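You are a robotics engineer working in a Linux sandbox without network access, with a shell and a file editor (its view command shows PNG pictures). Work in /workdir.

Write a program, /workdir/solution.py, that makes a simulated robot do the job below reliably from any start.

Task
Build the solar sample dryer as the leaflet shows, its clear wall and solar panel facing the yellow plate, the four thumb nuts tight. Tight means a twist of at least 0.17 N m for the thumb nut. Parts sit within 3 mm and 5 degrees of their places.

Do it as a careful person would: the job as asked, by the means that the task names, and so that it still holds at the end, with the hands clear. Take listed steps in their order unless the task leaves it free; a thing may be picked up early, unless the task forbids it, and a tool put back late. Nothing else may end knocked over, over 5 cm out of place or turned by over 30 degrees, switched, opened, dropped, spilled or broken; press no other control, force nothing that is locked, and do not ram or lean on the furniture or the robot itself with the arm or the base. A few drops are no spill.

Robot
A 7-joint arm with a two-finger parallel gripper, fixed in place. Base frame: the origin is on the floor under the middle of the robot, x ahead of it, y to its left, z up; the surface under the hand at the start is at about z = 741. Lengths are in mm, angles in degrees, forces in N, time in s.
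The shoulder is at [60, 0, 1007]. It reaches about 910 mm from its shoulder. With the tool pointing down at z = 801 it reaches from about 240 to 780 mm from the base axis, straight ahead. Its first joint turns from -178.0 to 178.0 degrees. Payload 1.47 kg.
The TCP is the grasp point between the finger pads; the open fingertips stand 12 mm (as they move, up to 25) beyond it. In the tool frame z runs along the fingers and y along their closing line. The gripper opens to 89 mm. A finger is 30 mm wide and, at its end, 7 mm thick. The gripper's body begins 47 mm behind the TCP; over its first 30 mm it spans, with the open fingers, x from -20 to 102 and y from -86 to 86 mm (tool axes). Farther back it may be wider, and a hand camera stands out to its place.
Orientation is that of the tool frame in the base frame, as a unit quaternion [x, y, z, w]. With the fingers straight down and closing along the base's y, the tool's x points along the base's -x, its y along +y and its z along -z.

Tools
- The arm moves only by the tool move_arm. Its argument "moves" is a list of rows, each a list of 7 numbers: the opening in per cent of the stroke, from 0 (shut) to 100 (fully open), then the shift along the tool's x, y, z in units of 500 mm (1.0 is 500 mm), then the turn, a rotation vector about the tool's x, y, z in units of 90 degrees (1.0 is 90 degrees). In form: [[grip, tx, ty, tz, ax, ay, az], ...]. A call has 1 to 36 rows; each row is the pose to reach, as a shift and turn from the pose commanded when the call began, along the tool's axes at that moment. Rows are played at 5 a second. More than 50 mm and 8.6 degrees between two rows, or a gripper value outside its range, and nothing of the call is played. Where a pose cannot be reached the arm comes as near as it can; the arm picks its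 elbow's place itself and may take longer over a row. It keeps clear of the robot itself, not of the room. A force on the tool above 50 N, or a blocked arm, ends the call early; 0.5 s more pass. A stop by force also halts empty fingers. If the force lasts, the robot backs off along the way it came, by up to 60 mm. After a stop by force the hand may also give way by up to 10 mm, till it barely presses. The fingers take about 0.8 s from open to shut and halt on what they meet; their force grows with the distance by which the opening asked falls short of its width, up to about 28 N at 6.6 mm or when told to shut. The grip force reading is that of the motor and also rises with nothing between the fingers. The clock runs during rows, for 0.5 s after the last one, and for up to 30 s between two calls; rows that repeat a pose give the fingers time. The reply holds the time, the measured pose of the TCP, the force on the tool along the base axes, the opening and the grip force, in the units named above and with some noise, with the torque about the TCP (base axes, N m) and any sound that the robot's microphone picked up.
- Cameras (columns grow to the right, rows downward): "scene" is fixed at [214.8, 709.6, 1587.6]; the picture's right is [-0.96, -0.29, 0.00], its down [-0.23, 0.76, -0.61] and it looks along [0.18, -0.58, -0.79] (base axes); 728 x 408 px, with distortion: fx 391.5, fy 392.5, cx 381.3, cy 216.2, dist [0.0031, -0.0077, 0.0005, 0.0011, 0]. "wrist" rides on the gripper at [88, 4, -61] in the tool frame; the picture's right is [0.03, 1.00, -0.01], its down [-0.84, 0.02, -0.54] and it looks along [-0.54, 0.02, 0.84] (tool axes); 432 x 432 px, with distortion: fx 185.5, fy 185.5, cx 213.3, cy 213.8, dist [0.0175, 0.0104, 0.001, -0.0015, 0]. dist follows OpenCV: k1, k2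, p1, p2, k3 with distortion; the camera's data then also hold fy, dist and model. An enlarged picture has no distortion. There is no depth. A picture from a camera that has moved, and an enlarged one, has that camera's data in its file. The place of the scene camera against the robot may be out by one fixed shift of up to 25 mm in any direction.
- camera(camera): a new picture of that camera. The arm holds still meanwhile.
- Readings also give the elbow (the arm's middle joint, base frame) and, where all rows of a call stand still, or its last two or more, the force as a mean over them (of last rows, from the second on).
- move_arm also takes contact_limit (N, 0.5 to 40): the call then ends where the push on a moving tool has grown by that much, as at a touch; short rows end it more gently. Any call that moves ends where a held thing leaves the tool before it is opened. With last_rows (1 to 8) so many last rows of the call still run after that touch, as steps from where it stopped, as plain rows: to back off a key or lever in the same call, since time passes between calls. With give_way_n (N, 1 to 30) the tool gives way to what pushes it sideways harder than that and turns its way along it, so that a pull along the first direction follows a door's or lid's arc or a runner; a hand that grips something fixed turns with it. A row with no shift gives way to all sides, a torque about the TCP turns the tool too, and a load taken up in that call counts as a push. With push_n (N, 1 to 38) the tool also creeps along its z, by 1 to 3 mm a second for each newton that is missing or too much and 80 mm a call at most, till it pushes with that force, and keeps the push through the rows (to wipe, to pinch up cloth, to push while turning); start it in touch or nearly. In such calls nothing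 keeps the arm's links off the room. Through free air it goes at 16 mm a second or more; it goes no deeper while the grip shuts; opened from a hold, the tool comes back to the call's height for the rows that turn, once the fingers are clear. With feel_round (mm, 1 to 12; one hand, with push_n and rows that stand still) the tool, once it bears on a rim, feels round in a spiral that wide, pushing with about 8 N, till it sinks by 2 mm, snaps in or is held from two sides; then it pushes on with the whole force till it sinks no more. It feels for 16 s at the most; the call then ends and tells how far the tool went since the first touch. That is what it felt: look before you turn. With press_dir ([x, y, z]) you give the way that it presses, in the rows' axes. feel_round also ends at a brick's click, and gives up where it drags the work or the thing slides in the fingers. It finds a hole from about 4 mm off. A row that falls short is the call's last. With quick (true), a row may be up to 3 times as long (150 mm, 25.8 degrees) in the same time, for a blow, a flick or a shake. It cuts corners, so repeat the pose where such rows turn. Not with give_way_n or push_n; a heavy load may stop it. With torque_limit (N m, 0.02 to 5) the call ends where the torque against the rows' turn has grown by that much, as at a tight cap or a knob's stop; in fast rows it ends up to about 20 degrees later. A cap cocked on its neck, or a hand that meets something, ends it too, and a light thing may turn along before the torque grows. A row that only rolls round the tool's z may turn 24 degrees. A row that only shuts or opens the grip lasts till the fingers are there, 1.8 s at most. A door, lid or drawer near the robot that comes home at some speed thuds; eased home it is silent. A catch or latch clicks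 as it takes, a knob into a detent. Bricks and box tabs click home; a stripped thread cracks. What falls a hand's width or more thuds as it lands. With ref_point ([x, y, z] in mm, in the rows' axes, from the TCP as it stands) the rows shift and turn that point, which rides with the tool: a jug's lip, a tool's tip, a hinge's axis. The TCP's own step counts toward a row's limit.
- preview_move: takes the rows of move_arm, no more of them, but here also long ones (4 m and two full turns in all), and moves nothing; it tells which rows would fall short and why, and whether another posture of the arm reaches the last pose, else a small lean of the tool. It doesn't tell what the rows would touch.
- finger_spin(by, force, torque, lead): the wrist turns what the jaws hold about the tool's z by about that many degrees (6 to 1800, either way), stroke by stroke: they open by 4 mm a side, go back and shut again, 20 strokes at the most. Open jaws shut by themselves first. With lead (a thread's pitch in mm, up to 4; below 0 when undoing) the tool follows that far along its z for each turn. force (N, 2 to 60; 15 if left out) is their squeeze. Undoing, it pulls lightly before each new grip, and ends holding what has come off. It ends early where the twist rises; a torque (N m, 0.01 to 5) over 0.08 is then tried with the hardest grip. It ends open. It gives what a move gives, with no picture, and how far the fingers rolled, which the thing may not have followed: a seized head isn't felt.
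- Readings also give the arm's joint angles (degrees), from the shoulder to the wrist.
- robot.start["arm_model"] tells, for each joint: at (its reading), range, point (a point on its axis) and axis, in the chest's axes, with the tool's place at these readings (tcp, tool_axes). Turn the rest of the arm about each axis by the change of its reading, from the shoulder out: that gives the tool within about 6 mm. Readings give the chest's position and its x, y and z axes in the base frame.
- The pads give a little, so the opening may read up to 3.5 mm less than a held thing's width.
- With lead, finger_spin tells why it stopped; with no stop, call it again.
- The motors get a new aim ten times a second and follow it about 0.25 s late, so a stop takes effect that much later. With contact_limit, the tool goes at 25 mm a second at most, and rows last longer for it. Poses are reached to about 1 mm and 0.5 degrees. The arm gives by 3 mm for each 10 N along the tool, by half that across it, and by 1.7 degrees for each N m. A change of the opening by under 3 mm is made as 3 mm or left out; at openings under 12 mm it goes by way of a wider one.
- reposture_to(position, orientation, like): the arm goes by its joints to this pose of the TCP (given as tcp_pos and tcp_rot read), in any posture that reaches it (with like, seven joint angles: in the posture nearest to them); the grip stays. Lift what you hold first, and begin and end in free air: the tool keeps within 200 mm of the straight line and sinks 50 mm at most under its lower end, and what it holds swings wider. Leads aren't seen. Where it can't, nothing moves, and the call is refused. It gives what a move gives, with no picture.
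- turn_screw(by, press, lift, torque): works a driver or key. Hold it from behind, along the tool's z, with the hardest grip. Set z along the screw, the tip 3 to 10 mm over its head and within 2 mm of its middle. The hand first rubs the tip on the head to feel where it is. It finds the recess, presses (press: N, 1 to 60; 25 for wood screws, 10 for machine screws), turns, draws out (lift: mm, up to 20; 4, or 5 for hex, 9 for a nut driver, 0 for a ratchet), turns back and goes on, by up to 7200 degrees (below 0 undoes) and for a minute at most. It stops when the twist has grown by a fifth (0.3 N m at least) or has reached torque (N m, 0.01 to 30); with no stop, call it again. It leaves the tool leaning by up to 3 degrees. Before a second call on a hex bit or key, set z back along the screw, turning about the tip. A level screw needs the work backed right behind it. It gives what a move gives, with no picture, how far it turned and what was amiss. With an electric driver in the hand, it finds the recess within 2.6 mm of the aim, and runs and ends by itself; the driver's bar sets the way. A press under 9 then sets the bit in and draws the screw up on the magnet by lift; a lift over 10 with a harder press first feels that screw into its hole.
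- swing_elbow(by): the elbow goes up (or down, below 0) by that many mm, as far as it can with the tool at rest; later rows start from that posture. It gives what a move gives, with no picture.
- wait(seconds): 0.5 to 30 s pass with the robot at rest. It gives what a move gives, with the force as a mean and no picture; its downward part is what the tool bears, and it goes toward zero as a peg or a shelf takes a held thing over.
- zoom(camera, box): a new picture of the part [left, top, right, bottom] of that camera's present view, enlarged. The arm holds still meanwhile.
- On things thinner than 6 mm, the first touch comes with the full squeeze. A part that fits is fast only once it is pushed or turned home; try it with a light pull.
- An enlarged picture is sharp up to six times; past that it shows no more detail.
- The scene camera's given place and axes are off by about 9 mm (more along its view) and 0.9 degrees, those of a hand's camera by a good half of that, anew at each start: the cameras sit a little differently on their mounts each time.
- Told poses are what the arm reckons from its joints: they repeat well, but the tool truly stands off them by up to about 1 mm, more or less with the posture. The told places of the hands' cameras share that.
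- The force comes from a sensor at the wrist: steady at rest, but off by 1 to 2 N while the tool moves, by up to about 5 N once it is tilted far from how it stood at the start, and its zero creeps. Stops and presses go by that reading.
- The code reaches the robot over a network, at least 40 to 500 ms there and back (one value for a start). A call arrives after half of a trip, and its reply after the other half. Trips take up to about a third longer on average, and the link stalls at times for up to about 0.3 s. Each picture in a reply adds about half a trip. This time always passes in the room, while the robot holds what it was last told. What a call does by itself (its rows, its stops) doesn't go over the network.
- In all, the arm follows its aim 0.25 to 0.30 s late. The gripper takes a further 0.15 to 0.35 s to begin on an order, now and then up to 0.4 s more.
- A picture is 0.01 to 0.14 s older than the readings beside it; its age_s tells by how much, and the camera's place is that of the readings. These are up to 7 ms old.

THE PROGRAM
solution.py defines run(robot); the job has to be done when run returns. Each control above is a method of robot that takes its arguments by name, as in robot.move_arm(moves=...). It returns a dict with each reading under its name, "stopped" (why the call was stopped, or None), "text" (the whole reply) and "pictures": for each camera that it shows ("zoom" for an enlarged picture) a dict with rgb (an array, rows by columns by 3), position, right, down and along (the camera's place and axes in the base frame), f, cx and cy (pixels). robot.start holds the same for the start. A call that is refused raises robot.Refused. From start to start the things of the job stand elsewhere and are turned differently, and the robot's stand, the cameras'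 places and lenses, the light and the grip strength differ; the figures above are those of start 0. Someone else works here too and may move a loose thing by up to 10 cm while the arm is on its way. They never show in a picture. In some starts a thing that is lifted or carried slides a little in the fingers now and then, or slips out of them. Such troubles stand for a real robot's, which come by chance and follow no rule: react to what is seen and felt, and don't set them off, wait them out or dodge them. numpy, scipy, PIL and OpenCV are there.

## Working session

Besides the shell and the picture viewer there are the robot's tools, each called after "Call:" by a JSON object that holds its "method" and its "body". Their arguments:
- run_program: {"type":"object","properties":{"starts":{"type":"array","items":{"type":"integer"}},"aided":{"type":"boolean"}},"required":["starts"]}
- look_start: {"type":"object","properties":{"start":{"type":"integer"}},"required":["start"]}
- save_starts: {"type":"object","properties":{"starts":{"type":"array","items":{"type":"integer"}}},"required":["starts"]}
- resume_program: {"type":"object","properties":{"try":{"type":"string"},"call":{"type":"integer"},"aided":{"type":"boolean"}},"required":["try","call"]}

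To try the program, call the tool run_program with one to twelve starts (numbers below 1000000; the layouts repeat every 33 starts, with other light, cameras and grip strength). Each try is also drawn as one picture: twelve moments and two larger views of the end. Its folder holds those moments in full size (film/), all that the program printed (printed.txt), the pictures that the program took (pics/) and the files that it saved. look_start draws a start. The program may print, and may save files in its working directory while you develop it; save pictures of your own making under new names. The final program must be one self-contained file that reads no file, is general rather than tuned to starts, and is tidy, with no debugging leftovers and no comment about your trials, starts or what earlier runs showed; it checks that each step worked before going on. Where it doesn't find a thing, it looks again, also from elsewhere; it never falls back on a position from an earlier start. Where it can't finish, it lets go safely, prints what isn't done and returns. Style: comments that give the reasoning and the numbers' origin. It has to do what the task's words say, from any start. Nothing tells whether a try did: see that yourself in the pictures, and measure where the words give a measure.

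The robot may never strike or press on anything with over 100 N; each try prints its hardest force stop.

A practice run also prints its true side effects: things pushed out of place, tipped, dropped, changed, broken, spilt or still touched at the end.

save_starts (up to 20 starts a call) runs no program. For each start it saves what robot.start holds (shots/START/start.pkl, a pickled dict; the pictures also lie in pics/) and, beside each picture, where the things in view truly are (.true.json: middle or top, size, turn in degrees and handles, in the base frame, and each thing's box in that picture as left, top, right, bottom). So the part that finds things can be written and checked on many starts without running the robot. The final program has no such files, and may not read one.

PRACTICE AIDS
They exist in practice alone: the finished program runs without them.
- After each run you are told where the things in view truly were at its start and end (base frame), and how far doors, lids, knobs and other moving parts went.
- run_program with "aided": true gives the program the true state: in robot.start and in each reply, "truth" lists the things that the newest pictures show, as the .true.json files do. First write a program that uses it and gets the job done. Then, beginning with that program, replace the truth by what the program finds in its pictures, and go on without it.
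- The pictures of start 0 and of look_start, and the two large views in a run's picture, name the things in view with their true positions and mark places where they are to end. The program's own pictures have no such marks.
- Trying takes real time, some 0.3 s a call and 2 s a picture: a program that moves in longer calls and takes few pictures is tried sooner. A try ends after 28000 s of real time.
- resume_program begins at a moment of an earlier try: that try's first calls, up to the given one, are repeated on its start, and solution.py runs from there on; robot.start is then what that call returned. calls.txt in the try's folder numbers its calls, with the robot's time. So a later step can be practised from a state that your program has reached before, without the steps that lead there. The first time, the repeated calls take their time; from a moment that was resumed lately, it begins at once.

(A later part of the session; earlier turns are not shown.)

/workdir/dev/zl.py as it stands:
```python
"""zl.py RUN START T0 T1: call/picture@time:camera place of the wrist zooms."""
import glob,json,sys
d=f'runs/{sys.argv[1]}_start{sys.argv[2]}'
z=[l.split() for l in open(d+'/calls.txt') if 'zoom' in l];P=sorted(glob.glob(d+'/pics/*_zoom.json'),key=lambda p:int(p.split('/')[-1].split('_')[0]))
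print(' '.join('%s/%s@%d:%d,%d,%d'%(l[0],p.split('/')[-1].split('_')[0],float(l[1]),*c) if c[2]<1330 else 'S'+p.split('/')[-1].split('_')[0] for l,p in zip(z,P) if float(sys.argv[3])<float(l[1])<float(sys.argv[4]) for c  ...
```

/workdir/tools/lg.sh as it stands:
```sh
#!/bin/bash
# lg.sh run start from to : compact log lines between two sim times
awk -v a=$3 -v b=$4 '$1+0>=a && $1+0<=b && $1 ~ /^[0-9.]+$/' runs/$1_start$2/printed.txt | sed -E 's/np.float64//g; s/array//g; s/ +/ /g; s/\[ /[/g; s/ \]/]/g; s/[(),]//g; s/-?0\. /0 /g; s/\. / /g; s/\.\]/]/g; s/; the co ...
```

```bash
cd /workdir && sh tools/lg.sh 047 274 2080 2620 200 | head -120; wc -l src/*.py
```

```text
2089.5 reposture [-19.4 9.6 27.9 99.4 -7.5 42.3 5.2]
2099.6 reposture [34.7 9.2 25.1 99.6 -6.8 42.2 5.2]
2107.8 keep 9 survey
2107.8 found panel [[112 192 747] 147 [0.35 3]]
2107.8 plan panel [0 189 3.1 [77 221 772 -12 -42 -14] 67 189 6.2 [-47 602 776 68 16 -77]]
2136.8 look panel [0.3 1.6 0 -0.1 -1.5 -0.3] [0.29]
2142.2 look panel [0.2 6 3.4 3.6 -0.4 0.1] [0.14 0.17]
2142.2 TROUBLE the panel is not where it was seen
2158.5 keep 10 round
2158.5 found panel []
2173.8 reposture [114.6 -40.7 -29.1 134.9 -22.9 71.1 21.2]
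2183.1 reposture [31.1 -39.6 -26.7 135.2 -21 70.1 19.4]
2193.2 reposture [-33.7 10.1 -34.4 99.6 8.8 42.2 -5.3]
2205.3 reposture [-28.7 9.6 29.8 99.5 -7.9 42.3 5.6]
2217.3 reposture [34.7 9.8 30.7 99.4 -8.3 42.4 5.8]
2227.3 keep 11 survey
2227.3 found panel [[393 -636 753] 9 [0.47 2.02]]
2227.3 reposture [89.8 9.4 26.7 99.5 -7.2 42.3 5.3]
2254.5 plan panel [0 14 0.2 [-62 716 778 -6 13 -22] 9 14 0.4 [-29 523 939 -15 17 -23]]
2268.7 look panel [-2.1 -12.3 3.7 -19.5 2.7 2.1] [0.47]
2276.2 look panel [1.5 -1.1 -0.9 -5.2 -1.7 -1.2] [0.46 0.52]
2276.2 reread panel [192 487]
2276.2 TROUBLE the panel lies another way round
2278.6 reposture [-51.8 54.8 -34.9 49.1 43 78.3 -38.9]
2283.0 plan panel [0 17 1.2 [-63 716 778 25 12 162] 9 17 0.7 [-29 529 940 -25 -12 -18]]
2292.6 look panel [0 -0.7 -0.2 0 0 0.1] [0.67]
2298.4 look panel [0.1 0 -0.1 0 0 -0] [0.68 0.75]
2303.5 width 52.0 51.87 [-0.15 -0.62 0.5]
2312.5 SABOTAGE panel 91 116
2315.2 TROUBLE the panel slipped out
2326.1 keep 12 round
2326.1 found panel [[375 -373 744] 160 [0.81 5.15]]
2326.1 plan panel [0 189 2.7 [-49 475 773 -19 23 -140] 51 189 6.2 [-47 602 776 68 16 -77]]
2350.1 look panel [0 0.7 0.4 0 0 0.1] [0.92]
2355.5 look panel [0.1 0 -0.2 0 0 0] [0.91 0.88]
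2360.9 width 17.6 17.63 [0.04 -0.77 0.05]
2371.5 hold [0.2 -0.2 -0.3 0 -0.5 -0] 0.76 0.76 [0.2 -0.3 -0.5]
2375.0 down [-0.1 0.6 0.9 0 0 0.1] [0.7 -0.2 1.2]
2379.8 reposture [-88.9 56 28.5 89.7 51.6 65.7 -133.2]
2397.0 look panel [-0.1 1.5 -4 1.2 0 -0.7] [0.26]
2397.0 reread panel [9 47]
2397.0 TROUBLE the panel lies another way round
2398.8 plan panel [0 170 1.9 [-44 605 791 16 16 17] 33 170 5.7 [-33 540 938 68 -18 -19]]
2403.1 look panel [-0.4 5.8 -7.4 -1.7 -1 -0.3] [0.45]
2408.3 look panel [6.2 0.2 1.8 -3 -1.5 3.6] [0.34 0.28]
2408.3 reread panel [34 35]
2408.3 TROUBLE the panel lies another way round
2410.6 plan panel [0 105 5.6 [-43 582 770 -35 -4 10] 33 105 5.8 [-27 551 932 -50 6 165]]
2417.7 look panel [-0.5 5.4 5.8 2.8 3.4 -0] [0.31]
2423.1 look panel [0.4 2.4 1.2 3.3 -0.2 -0.8] [0.37 0.29]
2423.1 reread panel [61 74]
2423.1 TROUBLE the panel lies another way round
2425.7 plan panel [0 170 2.5 [-45 604 786 30 15 20] 33 170 5.7 [-33 540 938 68 -18 -19]]
2431.5 look panel [-3.8 1.5 2 -5.1 2.9 -0.2] [0.28]
2437.0 look panel [2.3 -1.2 -1.1 -0.2 0.1 1.2] [0.32 0.41]
2437.0 reread panel [40 46]
2437.0 TROUBLE the panel lies another way round
2439.2 plan panel [0 105 3.5 [-42 584 767 -22 2 14] 33 105 5.8 [-27 551 932 -50 6 165]]
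2446.4 look panel [1 1.4 3.4 1.1 0.9 -2.8] [0.62]
2451.8 look panel [-0.1 3.3 0.1 2.7 0 -0.2] [0.69 0.74]
2456.0 stopped stopped in row 1: the held thing left the tool [0.2 0.2] [0.03 -0.51 1.09] 
2457.0 width 6.4 47.7 [0.08 -0.5 -0.3]
2459.1 TROUBLE the fingers did not shut squarely on the panel
2471.3 keep 13 round
2471.3 found panel [[511 -420 743] 160 [0.86 6]]
2471.3 plan panel [0 187 2.7 [-41 620 771 -36 -7 -79] 41 187 5.3 [-47 602 777 61 14 -77]]
2495.3 look panel [0.6 0.3 -0.3 0 0 -0] [0.9]
2501.9 look panel [-0.2 0 -0.3 0 0 0.1] [0.88 0.84]
2507.1 width 17.6 17.63 [0.25 -0.68 0.06]
2516.0 hold [-0.5 -0.1 -0.2 -0.1 0.1 0.1] 0.76 0.76 [-0.5 -0.2 0.1]
2519.2 down [0.2 1.4 0 0.2 0 0] [0.1 -0.3 2.6]
2524.0 reposture [-94.1 55.4 37.7 93 39.2 56.2 -125.2]
2541.2 look panel [-1.9 1.5 -9.3 -0.1 -0.2 1.1] [0.17]
2541.2 TROUBLE the panel is not where it was seen
2553.0 keep 14 round
2553.0 found panel [[498 -425 749] 67 [0.63 6]]
2553.0 plan panel [0 143 4.9 [-44 638 763 -16 -5 -164] 33 143 4.6 [-30 501 931 -46 19 -22]]
2581.3 look panel [0.3 0.1 0.1 0 -0.1 0] [0.72]
2586.8 look panel [0 -0.1 0.1 0 -0.1 0] [0.72 0.71]
2590.9 stopped stopped in row 1: the held thing left the tool [1 0.2] [0.29 -0.35 1.62] 
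2592.0 width 6.4 47.7 [0.32 -0.41 0.06]
2594.1 TROUBLE the fingers did not shut squarely on the panel
2611.0 keep 15 round
2611.0 found panel [[510 -417 744] 160 [0.87 6]]
2611.0 plan panel [0 187 3.2 [-41 621 771 -33 -16 -64] 41 187 5.3 [-47 602 777 61 14 -77]]
   127 src/a_base.py
   162 src/b_shape.py
   194 src/c_models.py
   287 src/d_view.py
   165 src/e_arm.py
   144 src/f_world.py
   352 src/g_find.py
   350 src/h_plan.py
   239 src/i_look.py
   448 src/j_job.py
  2468 total
```

```bash
cd /workdir && ls runs/047_start274 runs/047_start274/film | head -40; sh tools/lg.sh 047 265 1000 1700 180 | head -100
```

```text
runs/047_start274:
calls.txt
checkpoints.pkl
d001_pick_post.jpg
d002_over_post.jpg
d003_over_post.jpg
d004_round.jpg
d005_round.jpg
d006_pick_post.jpg
d007_over_post.jpg
d008_over_post.jpg
d009_round.jpg
d010_round.jpg
d011_pick_post.jpg
d012_over_post.jpg
d013_over_post.jpg
d014_sits_post.jpg
d015_sits_post.jpg
d016_pick_post.jpg
d017_over_post.jpg
d018_over_post.jpg
d019_sits_post.jpg
d020_sits_post.jpg
d021_pick_post.jpg
d022_over_post.jpg
d023_over_post.jpg
d024_sits_post.jpg
d025_sits_post.jpg
d026_pick_black_wall.jpg
d027_over_black_wall.jpg
d028_over_black_wall.jpg
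d029_sits_black_wall.jpg
d030_sits_black_wall.jpg
d031_pick_louvred_wall.jpg
d032_over_louvred_wall.jpg
d033_over_louvred_wall.jpg
d034_sits_louvred_wall.jpg
d035_sits_louvred_wall.jpg
d036_pick_louvred_wall.jpg
d037_over_louvred_wall.jpg
1025.0 spin the twist at the wrist rose to the torque asked for 310.0 [-0.05 0.06 -0.01] []
1029.7 host [1 -0.2 -0.1 -0.1] [0.74 0.84]
1029.7 align [-0.47 1.16 -0.52] 0.79
1029.7 placed 0.86 0.86 [0.13 0.02]
1029.7 nut down [0.7 0.46]
1029.7 STEP nut
1029.7 plan nut [0 2 0.3 [53 481 771 -6 -8 -37] 16 2 0.1 [43 583 888 0 -10 -1]]
1044.0 look nut [0 0.4 0 0 0 0] [0.94]
1051.4 look nut [0 0 0 0 0 0] [0.93 0.97]
1056.4 width 21.2 22.97 [0.33 0.41 -0.76]
1061.2 SABOTAGE nut 46 48
1063.9 TROUBLE the nut slipped out
1075.0 keep 5 round
1075.0 found nut [[493 440 748] 180 [0.68 4.21]]
1075.0 plan nut [5 76 2.8 [44 642 770 -32 -13 -68] 118 76 4.1 [78 526 768 -52 -17 108] 118 35 3.1 [74 515 769 44 11 -76] 7 35 2.4 [45 580 884 -45 -1 -89]]
1075.0 plan nut [1 88 4.3 [46 647 770 -45 5 84] 167 88 5.3 [75 394 774 -43 12 -105] 167 47 1.9 [70 406 770 33 -12 70] 7 47 3.5 [45 570 882 -48 27 60]]
1075.0 plan nut [2 86 7.9 [47 641 768 -45 31 55] 118 86 3.1 [78 526 775 -33 -11 -72] 118 35 3.1 [74 515 769 44 11 -76] 7 35 2.4 [45 580 884 -45 -1 -89]]
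1075.0 plan nut [0 2 0.6 [34 390 772 7 7 132] 19 2 0.1 [43 582 888 0 -10 -1]]
1113.3 look nut [0 -0.2 -0.1 0 0 0] [0.89]
1120.2 look nut [0 0 -0.1 0 0 0] [0.88 0.9]
1125.2 width 22.8 22.97 [0.42 0.24 -0.64]
1127.0 stopped stopped in row 1: the held thing left the tool [1.1 0.3] [0.4 0.5 -0.9] 
1127.0 TROUBLE the nut slipped out
1129.2 reposture [3.8 -20.3 25.1 141.2 21 53.1 114]
1136.1 true up [1.67 0.2]
1137.0 trued [0.45 0.2]
1149.5 keep 6 round
1149.5 found nut [[381 222 748] 0 [0.93 6]]
1149.5 plan nut [5 76 2.8 [44 642 770 -32 -13 -68] 118 76 4.1 [78 526 768 -52 -17 108] 118 35 3.1 [74 515 769 44 11 -76] 7 35 2.4 [45 579 884 -45 -1 -89]]
1149.5 plan nut [1 88 4.3 [46 647 770 -45 5 84] 118 88 5.3 [78 527 774 -43 -14 -72] 118 35 3.1 [74 515 769 44 11 -76] 7 35 2.4 [45 579 884 -45 -1 -89]]
1149.5 plan nut [2 86 7.9 [47 641 768 -45 31 55] 118 86 3.1 [78 526 775 -33 -11 -72] 118 35 3.1 [74 515 769 44 11 -76] 7 35 2.4 [45 579 884 -45 -1 -89]]
1149.5 plan nut [0 4 0.7 [35 386 772 -15 13 -131] 18 4 0.4 [44 582 889 -17 -10 -61]]
1183.1 look nut [-0.1 -0.2 -0.1 0 0 0] [0.92]
1189.2 look nut [0 0.1 0 0 0 0] [0.9 0.94]
1195.5 width 22.8 22.97 [0.52 0.29 -0.47]
1201.1 host [0.1 -0.1 0.3 0.1] [0.67 1.32]
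1203.2 hold [0.6 0 0.3 0 -1 0] 0.85 0.85 [0.9 0.1 -0.9]
1203.2 pin [-0.23 -0.52 0 -0.47 0.38 0] 0.42
1207.2 down [0 0.1 0.1 -0.1 0 0] [0.4 0.7 -0.6]
1207.2 host [-0.5 0 -0.1 -0] [0.63 1.11]
1209.3 hold [0.1 0 0 0 -0.2 0] 0.81 0.81 [0.1 0 -0.2]
1216.0 host [0.1 0.2 -0.1 0] [0.69 1]
1216.0 align [0.72 -1.23 1.16] 0.74
1216.0 placed 0.85 0.86 [0.11 0.08]
1216.0 sits nut [0.2 -0.7 0 -0.1 -0.3 -0] 0.74 0.36
1285.7 spin None 1090.0 [-0.09 0.04 -0.02] []
1346.9 spin None 900.0 [-0.06 0.03 -0.01] []
1382.5 spin the twist at the wrist rose to the torque asked for 322.0 [-0.07 0.03 -0.02] []
1387.1 host [0.6 0.1 0 -0] [0.76 0.67]
1387.1 placed 0.85 0.85 [0.07 0.02]
1387.1 nut down [0.86 0.41]
1387.1 STEP nut
1387.1 plan nut [5 76 2.8 [44 642 770 -32 -13 -68] 118 76 4.1 [78 526 768 -52 -17 108] 118 35 3.1 [74 515 769 44 11 -76] 7 35 2.3 [44 473 884 -23 -39 -30]]
1387.1 plan nut [1 88 4.3 [46 647 770 -45 5 84] 118 88 5.3 [78 527 774 -43 -14 -72] 118 35 3.1 [74 515 769 44 11 -76] 7 35 2.3 [44 473 884 -23 -39 -30]]
1387.1 plan nut [2 86 7.9 [47 641 768 -45 31 55] 118 86 3.1 [78 526 775 -33 -11 -72] 118 35 3.1 [74 515 769 44 11 -76] 7 35 2.3 [44 473 884 -23 -39 -30]]
1387.1 plan nut [0 0 0.2 [64 490 770 0 0 4] 21 0 0.1 [43 458 887 0 0 -2]]
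1423.4 look nut [0.1 0.1 0 0 0 0] [0.94]
1429.0 look nut [0.1 0.1 -0.1 0 0 0] [0.91 0.87]
1434.0 width 22.8 22.97 [0.48 0.59 -0.58]
1438.3 host [0.1 0.1 0.1 0] [0.69 0.75]
1440.6 hold [-0.2 0 0.2 0 -0.3 -0] 0.87 0.87 [-0.2 0.2 -0.3]
1440.6 pin [-0.52 -0.67 0.01 -0.38 0.69 -0] 0.52
1444.4 down [-0.6 0 0.2 -0.1 0.3 0] [-0.2 -0.2 -0.5]
1444.4 host [0 -0.1 -0.2 -0] [0.72 0.6]
1446.6 hold [0.1 0 0.1 0 0.4 0] 0.72 0.72 [0.1 0.1 0.4]
1453.5 host [-0.2 0 0.2 -0] [0.71 0.61]
1453.5 placed 0.88 0.88 [0.31 0.17]
1453.5 sits nut [-0.3 -1 0 -0.1 -0.1 0] 1.02 0.16
1521.7 spin None 1050.0 [-0.11 0.03 -0.01] []
1583.1 spin None 900.0 [-0.12 0.02 -0.02] []
1627.2 spin the twist at the wrist rose to the torque asked for 363.0 [-0.09 0.05 -0.01] []
1631.7 host [-0.3 0 -0.1 -0] [0.72 0.6]
1631.7 placed 0.85 0.85 [0.36 0.11]
1631.7 nut down [0.84 0.08]
1631.7 STEP nut
1631.7 plan nut [5 76 2.8 [44 642 770 -32 -13 -68] 70 76 4.1 [74 495 768 -53 -14 104] 70 35 3.2 [70 486 769 44 8 -80] 7 35 2.3 [22 495 884 42 -17 68]]
1631.7 plan nut [1 88 4.3 [46 647 770 -45 5 84] 70 88 5.3 [75 495 774 -44 -11 -75] 70 35 3.2 [70 486 769 44 8 -80] 7 35 2.3 [22 495 884 42 -17 68]]
1631.7 plan nut [2 86 7.9 [47 641 768 -45 31 55] 70 86 3.1 [74 495 775 -34 -9 -76] 70 35 3.2 [70 486 769 44 8 -80] 7 35 2.3 [22 495 884 42 -17 68]]
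1631.7 TROUBLE the nut can't be got at
1670.8 reposture [30.2 21.2 26.1 87.9 -11.4 57.4 6.8]
1676.0 keep 7 round
1676.0 found nut [[493 440 748] 180 [0.68 4.11]]
1676.0 plan nut [4 76 2.2 [45 646 770 -35 -4 -83] 70 76 4.1 [74 495 768 -53 -14 104] 70 35 3.2 [70 486 769 44 8 -80] 7 35 2.3 [22 495 884 42 -17 68]]
1676.0 plan nut [6 76 3.7 [46 653 770 -35 -5 -81] 70 76 4.1 [74 495 768 -53 -14 104] 70 35 3.2 [70 486 769 44 8 -80] 7 35 2.3 [22 495 884 42 -17 68]]
1676.0 plan nut [2 86 8.9 [44 633 768 -55 -6 97] 70 86 3.1 [74 495 775 -34 -9 -76] 70 35 3.2 [70 486 769 44 8 -80] 7 35 2.3 [22 495 884 42 -17 68]]
1676.0 TROUBLE the nut can't be got at
```

```bash
cd /workdir && cat src/j_job.py
```

```text
# The leaflet's steps: the part, its seat on the base, and the heights over the seat of the rims
# that it has to pass. A nut first comes to rest where the thread begins.
THREAD, PITCH = 5.8, 1
STEPS = [*[("post", shift(x, y, POCKET_FLOOR), [ROD_TOP - POCKET_FLOOR, DECK - POCKET_FLOOR])
           for x, y in RODS],
         ("black wall", shift(0, 65, DECK), [EAVES - DECK]),
         *[("louvred wall", shift(x, 0, DECK) @ turn(z=90), [EAVES - DECK]) for x in (-85, 85)],
         *[("screen", shift(z=z), [EAVES - z]) for z in (DECK, DECK + SCREEN_HEIGHT)],
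         ("clear wall", shift(0, -65, DECK), [EAVES - DECK]),
         ("roof", shift(z=EAVES), [ROD_TOP - EAVES]),
         *[("nut", shift(x, y, ROOF_TOP + THREAD), [ROD_TOP - ROOF_TOP - THREAD]) for x, y in RODS],
         ("fan", shift(z=ROOF_TOP), [14]),
         ("mast", shift(0, MAST_Y, ROOF_TOP), [20]),
         ("panel", shift(0, MAST_Y, ROOF_TOP + MAST_LENGTH - PANEL_BORE), [PANEL_BORE])]
# The rods have play in the roof, and the mast in its socket, so their tips are measured on their
# own: the shape, and its height over the seat of the part that goes onto it.
PINS = {"nut": ("rod", ROD_TOP - ROOF_TOP - THREAD), "panel": ("mast", PANEL_BORE - MAST_LENGTH)}
# The twist aimed at, and the least that will do if the pads slip first: the 0.17 N m asked for,
# with margins for the sensor's drift.
TIGHT, TIGHT_ENOUGH = 0.28, 0.21


class Job(Scout):
    def __init__(self, robot):
        super().__init__(robot)
        self.planner = None
        self.carry, self.origin = None, None  # of the held part
        self.suspect = None  # a place where things may no longer be as they were seen
        self.way_out = []  # from under an overhang, for when a pick goes wrong
        self.to_do = list(STEPS)

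    # ----- taking hold -----

    def look_closely(self, thing, tool):
        """Measures a thing from two places on the way down to its grasp."""
        views, foot = [], np.r_[thing.middle[:2], thing.skin[:, 2].min()]
        for aside, height in ((45, 110), (0, 25)):
            self.hover(sidestep(thing.pose @ tool, aside), height)
            views.append(self.cameras.view("wrist", thing.skin, 18))
            before = thing.pose
            self.world.refit(thing, views, 10, 8)
            matches = [self.world.agreement(thing, [view]).match for view in views]
            log("look", thing.name, to_twist(inv(before) @ thing.pose).round(1), np.array(matches))  #DBG
            if lost := matches[-1] < max(Finder.FOUND, 0.5 * matches[0]):
                break
        show("pick " + thing.name, views[-1:], [thing])  #DBG
        if self.finder.reread(thing, views, foot):
            raise Trouble(f"the {thing.name} lies another way round")
        if lost:
            self.finder.doubt(thing, before)
            raise Trouble(f"the {thing.name} is not where it was seen", thing.middle)

    def reach_round(self, *way):
        """Brings the open fingers down round a part. Near the end they may touch the floor."""
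        for poses in (way, way[len(way) // 2:]):  # a jerk of the arm can feel like a touch
            untouched = self.move(list(poses), contact_limit=6)
            if gap(way[-1], self.arm.pose)[0] < (4 if untouched else 2.5):
                return
            log("met", to_twist(inv(way[-1]) @ self.arm.pose), self.arm.force, self.arm.reply["stopped"])  #DBG
        raise Trouble("the fingers met something", way[-1][:3, 3])

    def edge_in(self, thing, grip, play):
        """The way round a part that is nearly as wide as the fingers open: one finger goes down
        beside it first and pushes it into line, and then the other one swings down."""
        ways, stages = [], ((3, -15, 7), (3, -1, 7), (-1.5, -1, 7), (-2.5, -1, 0), (-2.5, 0, 0))
        for side in (-1, 1):
            tip = [0, side * STROKE / 2, fingertip(STROKE)]
            ways.append([grip @ shift(0, side * (y - play / 2), z) @ about(tip, turn(x=side * tilt))
                         for y, z, tilt in stages])
        return min(ways, key=lambda way: strain(way[1])**4 + min(
            9, self.planner.crowding(way[1], STROKE, self.world.besides(thing))))

    def pick(self, thing, carry):
        arm, play = self.arm, carry.openings[0] - carry.width
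        arm.opening = carry.openings[0]
        self.look_closely(thing, carry.tool @ shift(z=-carry.setback))
        grip = thing.pose @ carry.tool
        above = withdrawn(grip @ shift(z=-carry.setback), 25)
        self.way_out = [above] if carry.setback else []
        self.reach_round(*[above, grip] if play > 5 else self.edge_in(thing, grip, play))
        arm.set_opening(0)
        arm.rest()
        log("width", arm.width, carry.width, arm.force)  #DBG
        if not max(carry.width - 4.5, 0.5) < arm.width < carry.width + 1.5:  # the pads give by up to 3.5 mm
            arm.set_opening(carry.openings[0])
            self.world.things.remove(thing)
            raise Trouble(f"the fingers did not shut squarely on the {thing.name}", thing.middle)
        # The pads centre and align the part; along them it stays where it was.
        x, _, z = (inv(arm.pose) @ grip)[:3, 3]
        self.held, self.hold, self.held_width = thing, shift(x, 0, z) @ inv(carry.tool), arm.width
        self.carry, self.origin = carry, Place(None, thing.pose, [20])
        if 0.02 < abs(grip[2, 1]) < 0.15:  # leaning in its slot, a part would jam as it is drawn out
            foot = thing.skin[thing.skin[:, 2] < thing.skin[:, 2].min() + 16].mean(0)
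            self.move([about(foot, turn_onto(grip[:3, 1], grip[:3, 1] * [1, 1, 0])) @ arm.aim])
        self.draw_out(raised(arm.aim @ shift(z=-carry.setback), 25))
        self.way_out = []

    def draw_out(self, clear):
        """Lifts the held part gently to that tool pose. If it sticks even when wiggled, it is let go."""
        for size in (0.8, 1.5, 2.5, None):
            if self.move([clear], contact_limit=9):
                return
            log("caught", self.arm.force, self.arm.torque)  #DBG
            if size:
                self.move([shift(x, y, 1) @ self.arm.aim for x, y in circling(size)])
        part = self.held
        self.release()
        raise Trouble(f"the {part.name} is caught", part.middle)

    def release(self):
        arm, part = self.arm, self.part_with()
        arm.set_opening(self.carry.openings[1])
        arm.rest()
        if self.carry.width > STROKE - 10:  # drawn along a wall's edges, the pads would take it with them
            face = part.pose[:3, 1]
            arm.line(shift(*-11 * np.sign(dot(face, arm.aim[:3, 2])) * face) @ arm.aim, 1.2, contact_limit=4)
        arm.line(withdrawn(arm.aim, 25), 9)

    # ----- putting down -----

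    def views_of(self, part, host):
        """Pictures of a part and its host's neighbourhood, on which the host is fitted anew."""
        points = part.skin
        if host:
            near = np.linalg.norm(host.skin[:, :2] - part.middle[:2], axis=1) < part.shape.radius + 40
            points = np.r_[points, host.skin[near]]
        views = [self.cameras.view(camera, points, 10) for camera in self.eyes]
        if part is self.held:
            part.pose = self.arm.pose @ self.hold
        if host:
            before = host.pose  #DBG
            seen = self.world.refit(host, views, 4, 2)
            log("host", to_twist(inv(before) @ host.pose)[[0, 1, 2, 5]].round(1), np.array(seen[:2]))  #DBG
            if seen.match < Finder.EXPECTED:
                show("host gone", views, [part, host])  #DBG
                raise Trouble(f"the {host.name} is not where it was", host.middle)
        return views

    def sight(self, place):
        """Measures how the part lies in the fingers, where it may have slid, and where its host is."""
        part, world, arm = self.held, self.world, self.arm
        part.pose = arm.pose @ self.hold
        views = self.views_of(part, world.named(place.host)[0] if place.host else None)
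        self.move([arm.aim])  # a fresh reading of the grip
        pads = part.pose @ inv(self.hold) @ shift(z=fingertip(arm.width) - 10)
        slides, swings = ticks(18, 1.5), ticks(14, np.degrees(1.6 / part.shape.radius))
        poses = variations(part.pose, pads, slides, [0], slides, [0], swings, [0])
        others = world.round_about(part)
        slid = best_of(part.shape, views, poses, part.pose, others, 1.5)
        match, pose = likelier(part.shape, views, part.pose, slid, pads, (1, 0.3, 1, 0.3, 1.5, 0.3), others)
        log("hold", to_twist(inv(pads) @ pose @ inv(part.pose) @ pads).round(1), _S["fits"][0][0], _S["fits"][1][0], to_twist(inv(pads) @ _S["fits"][1][1] @ inv(part.pose) @ pads).round(1)[[0, 2, 4]])  #DBG
        self.hold, part.pose = self.hold @ inv(part.pose) @ pose, pose
        show("over " + part.name, views, [part] + world.named(place.host))  #DBG
        if match < Finder.EXPECTED:
            raise Trouble(f"the {part.name} lies askew in the fingers", part.middle)
        return views

    def pin_offset(self, seat, views):
        """How far the tip that the held part goes onto stands off its due place, in the base's axes."""
        if seat.host != "base" or self.held.name not in PINS:
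            return np.zeros(2)
        (name, height), base = PINS[self.held.name], self.world.dryer
        pin, foot = self.world.shapes[name], shift(*seat.pose[:3, 3] + height * self.world.scale * UP)
        x, share, _ = fit_edges(pin, views, lambda x, _: base.pose @ foot @ from_twist(x),
                                (0.7, 0.7, 0.1, 1.5, 1.5, 1.5), self.held.boxes, (2, 1.2, 0.8, 0.5))
        tip = pin.skin[:, 2].max() * UP
        log("pin", x, share); show("pin", views, [Thing(name, pin, base.pose @ foot @ from_twist(x))])  #DBG
        return apply(from_twist(x), tip)[:2] * (share > 0.2)

    def over(self, place, height):
        """The tool pose that holds the part so high over a place."""
        return raised(self.planner.where(place), height) @ inv(self.hold)

    def height_over(self, place):
        return (self.arm.pose @ self.hold - self.planner.where(place))[2] @ np.r_[self.held.shape.middle, 1]

    def descend(self, place):
        """Lowers the part until it touches. A stop takes 0.25 s, in which a fast hand would push
        the part through the fingers, so near the rims it goes by rows of 1.2 mm."""
        height, poses = self.height_over(place), []
        while height > -3:
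            height -= max(1.2, min([30] + [height - rim - 3 for rim in [*place.rims, 0] if height > rim - 3]))
            poses.append(self.over(place, height))
        self.move(poses, contact_limit=3.5)
        log("down", to_twist(inv(self.planner.where(place)) @ self.arm.pose @ self.hold).round(1), self.arm.force)  #DBG

    def rub(self, place, size):
        """Presses lightly and circles. A post's foot is moved by tilting it, as its rod guides its top."""
        pressed = self.over(place, self.height_over(place) - 1.2)
        tilting = self.held.name == "post" and self.height_over(place) < 20
        self.move([(about(pressed[:3, 3], turn(0.8 * x, 0.8 * y)) if tilting else shift(x, y)) @ pressed
                   for x, y in circling(size)])

    def put(self, place):
        """Sets the held part down at a place and lets go."""
        # Let go on the tip of its pin, or beside it, a part would fall off.
        delicate = self.held.name in PINS and place.host
        slack = 2.3 if place.host == "base" else 8
        for count, retry in enumerate(((0, 0), (0, 0), (1.2, 0), (-1.2, 0), (0, 1.2), (0, -1.2))):
            self.travel(self.over(place, place.rims[0] + 25))
            offset = self.pin_offset(place, self.sight(place)) + retry
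            aimed = place._replace(pose=shift(*offset) @ place.pose)
            self.move(straight(self.arm.aim, self.over(aimed, place.rims[0] + 12), 8))
            for size in (0.9, 1.2, 1.6, None):
                self.descend(aimed)
                height = self.height_over(place)
                if (size == 1.2 and 2.5 < height < 14) or (delicate and height < 2.5):
                    self.sight(place)  # it may have slid in the fingers
                if delicate and self.height_over(place) < -2.8:
                    break  # nothing bears it
                # A nut stands only 3 mm higher on the rod's tip; a rub settles a doubtful case.
                if self.height_over(place) < (1.2 if delicate and size == 0.9 else slack):
                    self.move([raised(self.arm.aim, 0.5)])
                    return self.release()
                if size:
                    self.rub(aimed, size)
            # Deep in its guides it can be left to sink: it may have slid unseen, or the hand may touch.
            if (count or place.rims[-1] > 40) and self.height_over(place) < min(place.rims[0] - 8, 10):
                return self.release()
            self.draw_out(self.over(aimed, max(place.rims[0], self.height_over(place)) + 5))
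        raise Trouble(f"the {self.held.name} does not go in", self.held.middle)

    def put_back(self):
        """Empties the hand: where the part came from, or else on whatever lies below it."""
        try:
            if self.held:
                self.put(self.origin)
        except Trouble:
            if self.held:
                self.arm.line(raised(self.arm.aim, self.world.bench - self.arm.aim[2, 3]), contact_limit=4)
                self.release()

    def sits(self, part, seat):
        pose = self.planner.where(seat)
        if part.name == "nut":  # anywhere along the thread
            pose = raised(pose, np.clip(part.pose[2, 3] - pose[2, 3], -THREAD, 1))
        distance, angle = part.off(pose)
        log("sits", part.name, to_twist(inv(pose) @ part.pose).round(1), distance, angle)  #DBG
        return distance < 2.7 and angle < (10 if part.name == "nut" else 4)

    def look_at_placed(self, part, seat):
        # Seen edge-on, a wall doesn't show its height.
        self.hover(sidestep(self.arm.aim, 70 * part.name.endswith("wall")), 20)
        views = self.views_of(part, self.world.dryer)
        self.world.refit(part, views)
        seated, others = self.planner.where(seat), self.world.round_about(part)
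        match, part.pose = likelier(part.shape, views, seated, part.pose, shift(*part.middle),
                                    (0.7, 0.7, 0.5, 1, 1, 1.5), others)
        self.align_scene_camera(*views)
        log("placed", _S["fits"][0][0], _S["fits"][1][0], np.array(part.off(_S["fits"][1][1]))); show("sits " + part.name, views, [part, self.world.dryer])  #DBG
        if match < Finder.EXPECTED:
            raise Trouble(f"the {part.name} does not show where it was let go", part.middle)

    # ----- the nuts -----

    def grip_nut(self, pose):
        """Brings the open fingers round a nut on its rod, as upright as the arm can reach.
        Returns how far the tool leans."""
        world, bearing = self.world, bearing_of(pose[:3, 3])[0]
        options = [(lean, Grasp(turn(z=bearing), 24.4 * world.scale, 3.5, lean))
                   for lean in sorted(range(-20, 31, 5), key=abs)]
        nut = shift(*pose[:3, 3])
        lean, grasp = next(((lean, g) for lean, g in options if effort(nut @ g.tool, 10) < 0.8), options[-1])
        self.arm.opening = grasp.width + 15
        self.hover(nut @ grasp.tool, 20)
        self.reach_round(nut @ grasp.tool)
        return lean

    def run_down_leaning(self, axis):
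        """finger_spin turns about the tool's axis. A leaning tool has to swing about the rod's."""
        arm, middle, opening = self.arm, self.arm.aim, self.arm.opening
        angles = [a for a in range(60, -61, -10) if strain(about(axis, turn(z=a)) @ middle) < 1]
        for _ in range(3000 // max(angles[0] - angles[-1], 30)):
            stroke = [about(axis, shift(z=PITCH * (a - angles[0]) / 360) @ turn(z=a)) @ middle
                      for a in angles]
            arm.play(stroke[::-1])
            arm.set_opening(0)
            free = arm.play(stroke, quick=True, torque_limit=0.12)
            arm.set_opening(opening)
            if not free:
                break
            middle = raised(middle, PITCH * (angles[-1] - angles[0]) / 360)
        arm.play([middle])

    def tighten(self, pose):
        """Turns the nut at that pose until the wrist feels the twist that is asked for."""
        arm = self.arm
        if abs(self.grip_nut(pose)) > 0:
            self.run_down_leaning(pose[:3, 3])
        for _ in range(5):  # a call ends after about three of the six turns
            reply = arm.note(self.robot.finger_spin(by=1800, force=15, torque=TIGHT, lead=PITCH))
            log("spin", reply["stopped"], reply.get("fingers rolled"), arm.torque, [l for l in reply["text"].splitlines() if "sound" in l or "heard" in l])  #DBG
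            if reply["stopped"]:
                break
        arm.aim = arm.pose
        arm.set_opening(arm.opening)
        arm.line(withdrawn(arm.aim, 20), 9)
        stop = reply["stopped"] or ""
        slip = re.search(r"slip, at about (\d+\.\d+) N m", stop)
        if not ("rose to the torque" in stop or slip and float(slip[1]) >= TIGHT_ENOUGH):
            raise Trouble("a nut did not come tight", pose[:3, 3])

    def screw_down(self, nut, seat):
        """Tightens a nut that rests on its rod, and returns its final seat."""
        self.tighten(raised(self.planner.where(seat), nut.pose[2, 3] - self.planner.where(seat)[2, 3]))
        seat = seat._replace(pose=raised(seat.pose, -THREAD * self.world.scale))
        nut.pose = self.planner.where(seat)
        self.look_at_placed(nut, seat)
        log("nut down", np.array(nut.off(self.planner.where(seat))))  #DBG
        if nut.off(self.planner.where(seat))[0] > 2.7:
            raise Trouble("a nut is tight but not down on the roof", nut.middle)
        return seat

    # ----- the whole job -----

    def fit_part(self, name, seat):
        """Does the next thing that a part needs, and tells whether it is now built in."""
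        world, goal = self.world, self.planner.where(seat)
        parts = sorted(world.named(name), key=lambda part: (  # a fallen one may lie in the others' way
            abs(part.pose[2, 2]) > 0.98 and part.skin[:, 2].min() < world.bench + 8,
            np.linalg.norm(part.middle - goal[:3, 3])))
        part = parts[0]
        if part.off(goal)[0] > 10 or not self.sits(part, seat):
            part, move = next(((p, m) for p in parts if (m := self.planner.next_move(p, seat))), (part, None))
            if move is None:
                self.finder.doubt(part, part.pose)
                raise Trouble(f"the {name} can't be got at", part.middle)
            self.planner.tried.append(move.path[0] if isinstance(move, Shove) else part.pose @ move.tool)
            if isinstance(move, Shove):
                self.shove(move)
                return False
            self.pick(part, move)
            self.put(move.place)
            if move.place.host == "rack":  # it may come to lean either way in its slot
                world.things.remove(part)
                self.suspect = part.middle
            if move.place.host != "base":
                return False
            self.look_at_placed(part, seat)
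            if not self.sits(part, seat):
                raise Trouble(f"the {name} does not sit right", part.middle)
        world.join(part, (self.screw_down(part, seat) if name == "nut" else seat).pose)
        return True

    def make_room(self):
        """Sets aside a part that lies too near the base, and tells whether no more do."""
        order = [name for name, _, _ in STEPS]
        for part in self.world.named("screen", "nut", "fan", "mast", "panel"):
            earlier = self.world.named(*order[:order.index(part.name)])
            if len(self.planner.tried) < 6 and (move := self.planner.move_aside(part, earlier)):
                self.planner.tried.append(part.pose @ move.tool)
                self.pick(part, move)
                self.put(move.place)
                return False
        return True

    def shove(self, shove):
        part, back = shove.thing, shift(z=-shove.setback)
        path = inv(part.pose) @ shove.path  # it rides with the part, so that a close look corrects it
        self.arm.opening = STROKE
        self.look_closely(part, path[0] @ back)
        self.arm.set_opening(0)
        self.hover(part.pose @ path[0] @ back, 20)
        self.way_out = [self.arm.aim] if shove.setback else []
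        path = part.pose @ path
        self.reach_round(path[0])
        if dot(part.pose[2, :3], shove.back) > 0.9:  # from above: 1.5 mm past the touch, it presses with 5 N
            self.arm.line(raised(path[1], -3), 1.2, contact_limit=3.5)
            path = raised(path[1:], self.arm.aim[2, 3] - 1.5 - path[1][2, 3])
            self.move([path[0]])
            log("pressing", self.arm.force)  #DBG
        self.move(list(path), contact_limit=10)
        log("shoved", part.name, self.arm.force, self.arm.reply["stopped"])  #DBG
        clear = shift(*shove.poses[-1][:3, :3] @ (6 * shove.back)) @ self.arm.aim
        self.move([clear, clear @ back], contact_limit=10)
        self.way_out = []
        self.world.things.remove(part)
        self.move(straight(self.arm.aim, eased(self.arm.aim, self.arm.aim[2, 3] + 100), 20))
        self.suspect = apply(shove.poses[-1], part.shape.middle)

    def retreat(self):
        """Empties the hand and takes it clear of the work."""
        self.put_back()
        while self.way_out:
            self.arm.line(self.way_out.pop(), 9)
        self.arm.line(eased(self.arm.aim, self.world.bench + 200), 20)

    def persist(self, action, *needed):
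        """Repeats an action until it is done, taking stock after each trouble."""
        last = "it took too many moves"
        for _ in range(20):
            checkpoint(self)  #DBG
            try:
                if self.suspect is not None and self.planner:
                    point, self.suspect = self.suspect, None
                    self.look_round(point)
                self.search(needed)
                self.raise_elbow()
                if action() is not False:
                    return
            except (Trouble, self.robot.Refused) as trouble:
                troubled(trouble)  #DBG
                print(f"Trying again, as {trouble}.")
                last, self.suspect = str(trouble), getattr(trouble, "where", None)
                self.retries += 1
                self.retreat()
        raise Hopeless(last)

    def build(self):
        world = self.world
        self.persist(self.calibrate_hand_camera)
        self.persist(self.survey)
        self.planner = Planner(world, self.cameras)
        self.persist(self.calibrate_scene_camera, "base")
        self.persist(self.make_room, "base")
        self.follow_leaflet()

    def follow_leaflet(self):
        world = self.world
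        while self.to_do:
            name, pose, rims = self.to_do[0]
            log("STEP", name)  #DBG
            seat = Place("base", scaled(pose, world.scale), [rim * world.scale for rim in rims])
            self.persist(lambda: self.fit_part(name, seat), name, "base")
            if name == "nut" and not world.wanted["nut"]:
                for x, y in RODS:  # tightening one nut may have eased another
                    nut = scaled(shift(x, y, ROOF_TOP), world.scale)
                    self.persist(lambda: self.tighten(world.dryer.pose @ nut), "base")
            self.to_do.pop(0)
            self.planner.tried.clear()
        self.hover(self.arm.aim, 80)
        # Upright, and a hand's length over the panel, the hand is well clear.
        self.travel(from_polar([to_polar(self.arm.aim)[0], 440, world.bench + 400, 0, 0, 0]))


def run(robot):
    robot = Recorder(robot)  #DBG
    job = Job(robot)
    resume(job)  #DBG
    try:
        job.build()
        print("The dryer is built and its four nuts are tight.")
    except (Hopeless, Trouble, robot.Refused) as reason:
        left = ", ".join(name for name, _, _ in job.to_do) or "clearing the hand"
        print(f"Stopped, as {reason}. Not done: {left}.")
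        with suppress(robot.Refused):
            job.retreat()
    print(" " * 3000)  #DBG
```

```bash
cd /workdir && ls runs/047_start274 | grep -v '^d0[0-7]' | head -80; python dev/zl.py 047 274 2340 2620
```

```text
calls.txt
checkpoints.pkl
d080_pick_nut.jpg
d081_round.jpg
d082_round.jpg
d083_pick_nut.jpg
d084_over_nut.jpg
d085_over_nut.jpg
d086_pin.jpg
d087_pin.jpg
d088_over_nut.jpg
d089_over_nut.jpg
d090_sits_nut.jpg
d091_sits_nut.jpg
d092_sits_nut.jpg
d093_sits_nut.jpg
d094_pick_nut.jpg
d095_round.jpg
d096_round.jpg
d097_pick_nut.jpg
d098_over_nut.jpg
d099_over_nut.jpg
d100_pin.jpg
d101_pin.jpg
d102_over_nut.jpg
d103_over_nut.jpg
d104_sits_nut.jpg
d105_sits_nut.jpg
d106_sits_nut.jpg
d107_sits_nut.jpg
d108_pick_nut.jpg
d109_over_nut.jpg
d110_over_nut.jpg
d111_pin.jpg
d112_pin.jpg
d113_over_nut.jpg
d114_over_nut.jpg
d115_sits_nut.jpg
d116_sits_nut.jpg
d117_sits_nut.jpg
d118_sits_nut.jpg
d119_pick_fan.jpg
d120_over_fan.jpg
d121_over_fan.jpg
d122_sits_fan.jpg
d123_sits_fan.jpg
d124_pick_mast.jpg
d125_over_mast.jpg
d126_over_mast.jpg
d127_sits_mast.jpg
d128_sits_mast.jpg
d129_pick_panel.jpg
d130_round.jpg
d131_round.jpg
d132_pick_panel.jpg
d133_round.jpg
d134_round.jpg
d135_pick_panel.jpg
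d136_pick_panel.jpg
d137_round.jpg
d138_round.jpg
d139_pick_panel.jpg
d140_over_panel.jpg
d141_over_panel.jpg
d142_pick_panel.jpg
d143_pick_panel.jpg
d144_pick_panel.jpg
d145_pick_panel.jpg
d146_pick_panel.jpg
d147_round.jpg
d148_round.jpg
d149_pick_panel.jpg
d150_over_panel.jpg
d151_over_panel.jpg
d152_pick_panel.jpg
d153_round.jpg
d154_round.jpg
d155_pick_panel.jpg
d156_round.jpg
d157_round.jpg
919/983@2350:420,-243,893 922/986@2355:374,-246,820 929/993@2370:448,-457,903 S994 942/1006@2397:619,-396,932 945/1009@2403:456,-533,975 948/1012@2408:482,-517,888 952/1016@2417:541,-463,940 955/1019@2423:579,-442,863 959/1023@2431:429,-550,952 962/1026@2437:460,-537,868 966/1031@2446:523,-470,949 969/1034@2451:560,-445,880 976/1041@2463:392,-418,1096 978/1043@2465:470,-534,1096 980/1045@2467:498,-424,1097 982/1047@2469:611,-407,1097 984/1049@2471:504,-318,1097 S1050 987/1052@2495:587,-309,877 990/1055@2502:615,-345,805 997/1062@2514:461,-451,907 S1063 1010/1075@2541:576,-470,932 1013/1078@2545:389,-387,1096 1015/1080@2547:427,-521,1096 1017/1082@2549:489,-427,1097 1019/1084@2551:599,-452,1097 1021/1086@2553:531,-328,1097 S1087 1026/1092@2581:464,-370,933 1029/1095@2586:503,-348,860 1037/1103@2603:394,-441,1097 1039/1105@2605:495,-538,1096 1041/1107@2607:499,-424,1097 1043/1109@2609:605,-384,1097 1045/1111@2611:482,-319,1097 S1112
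```

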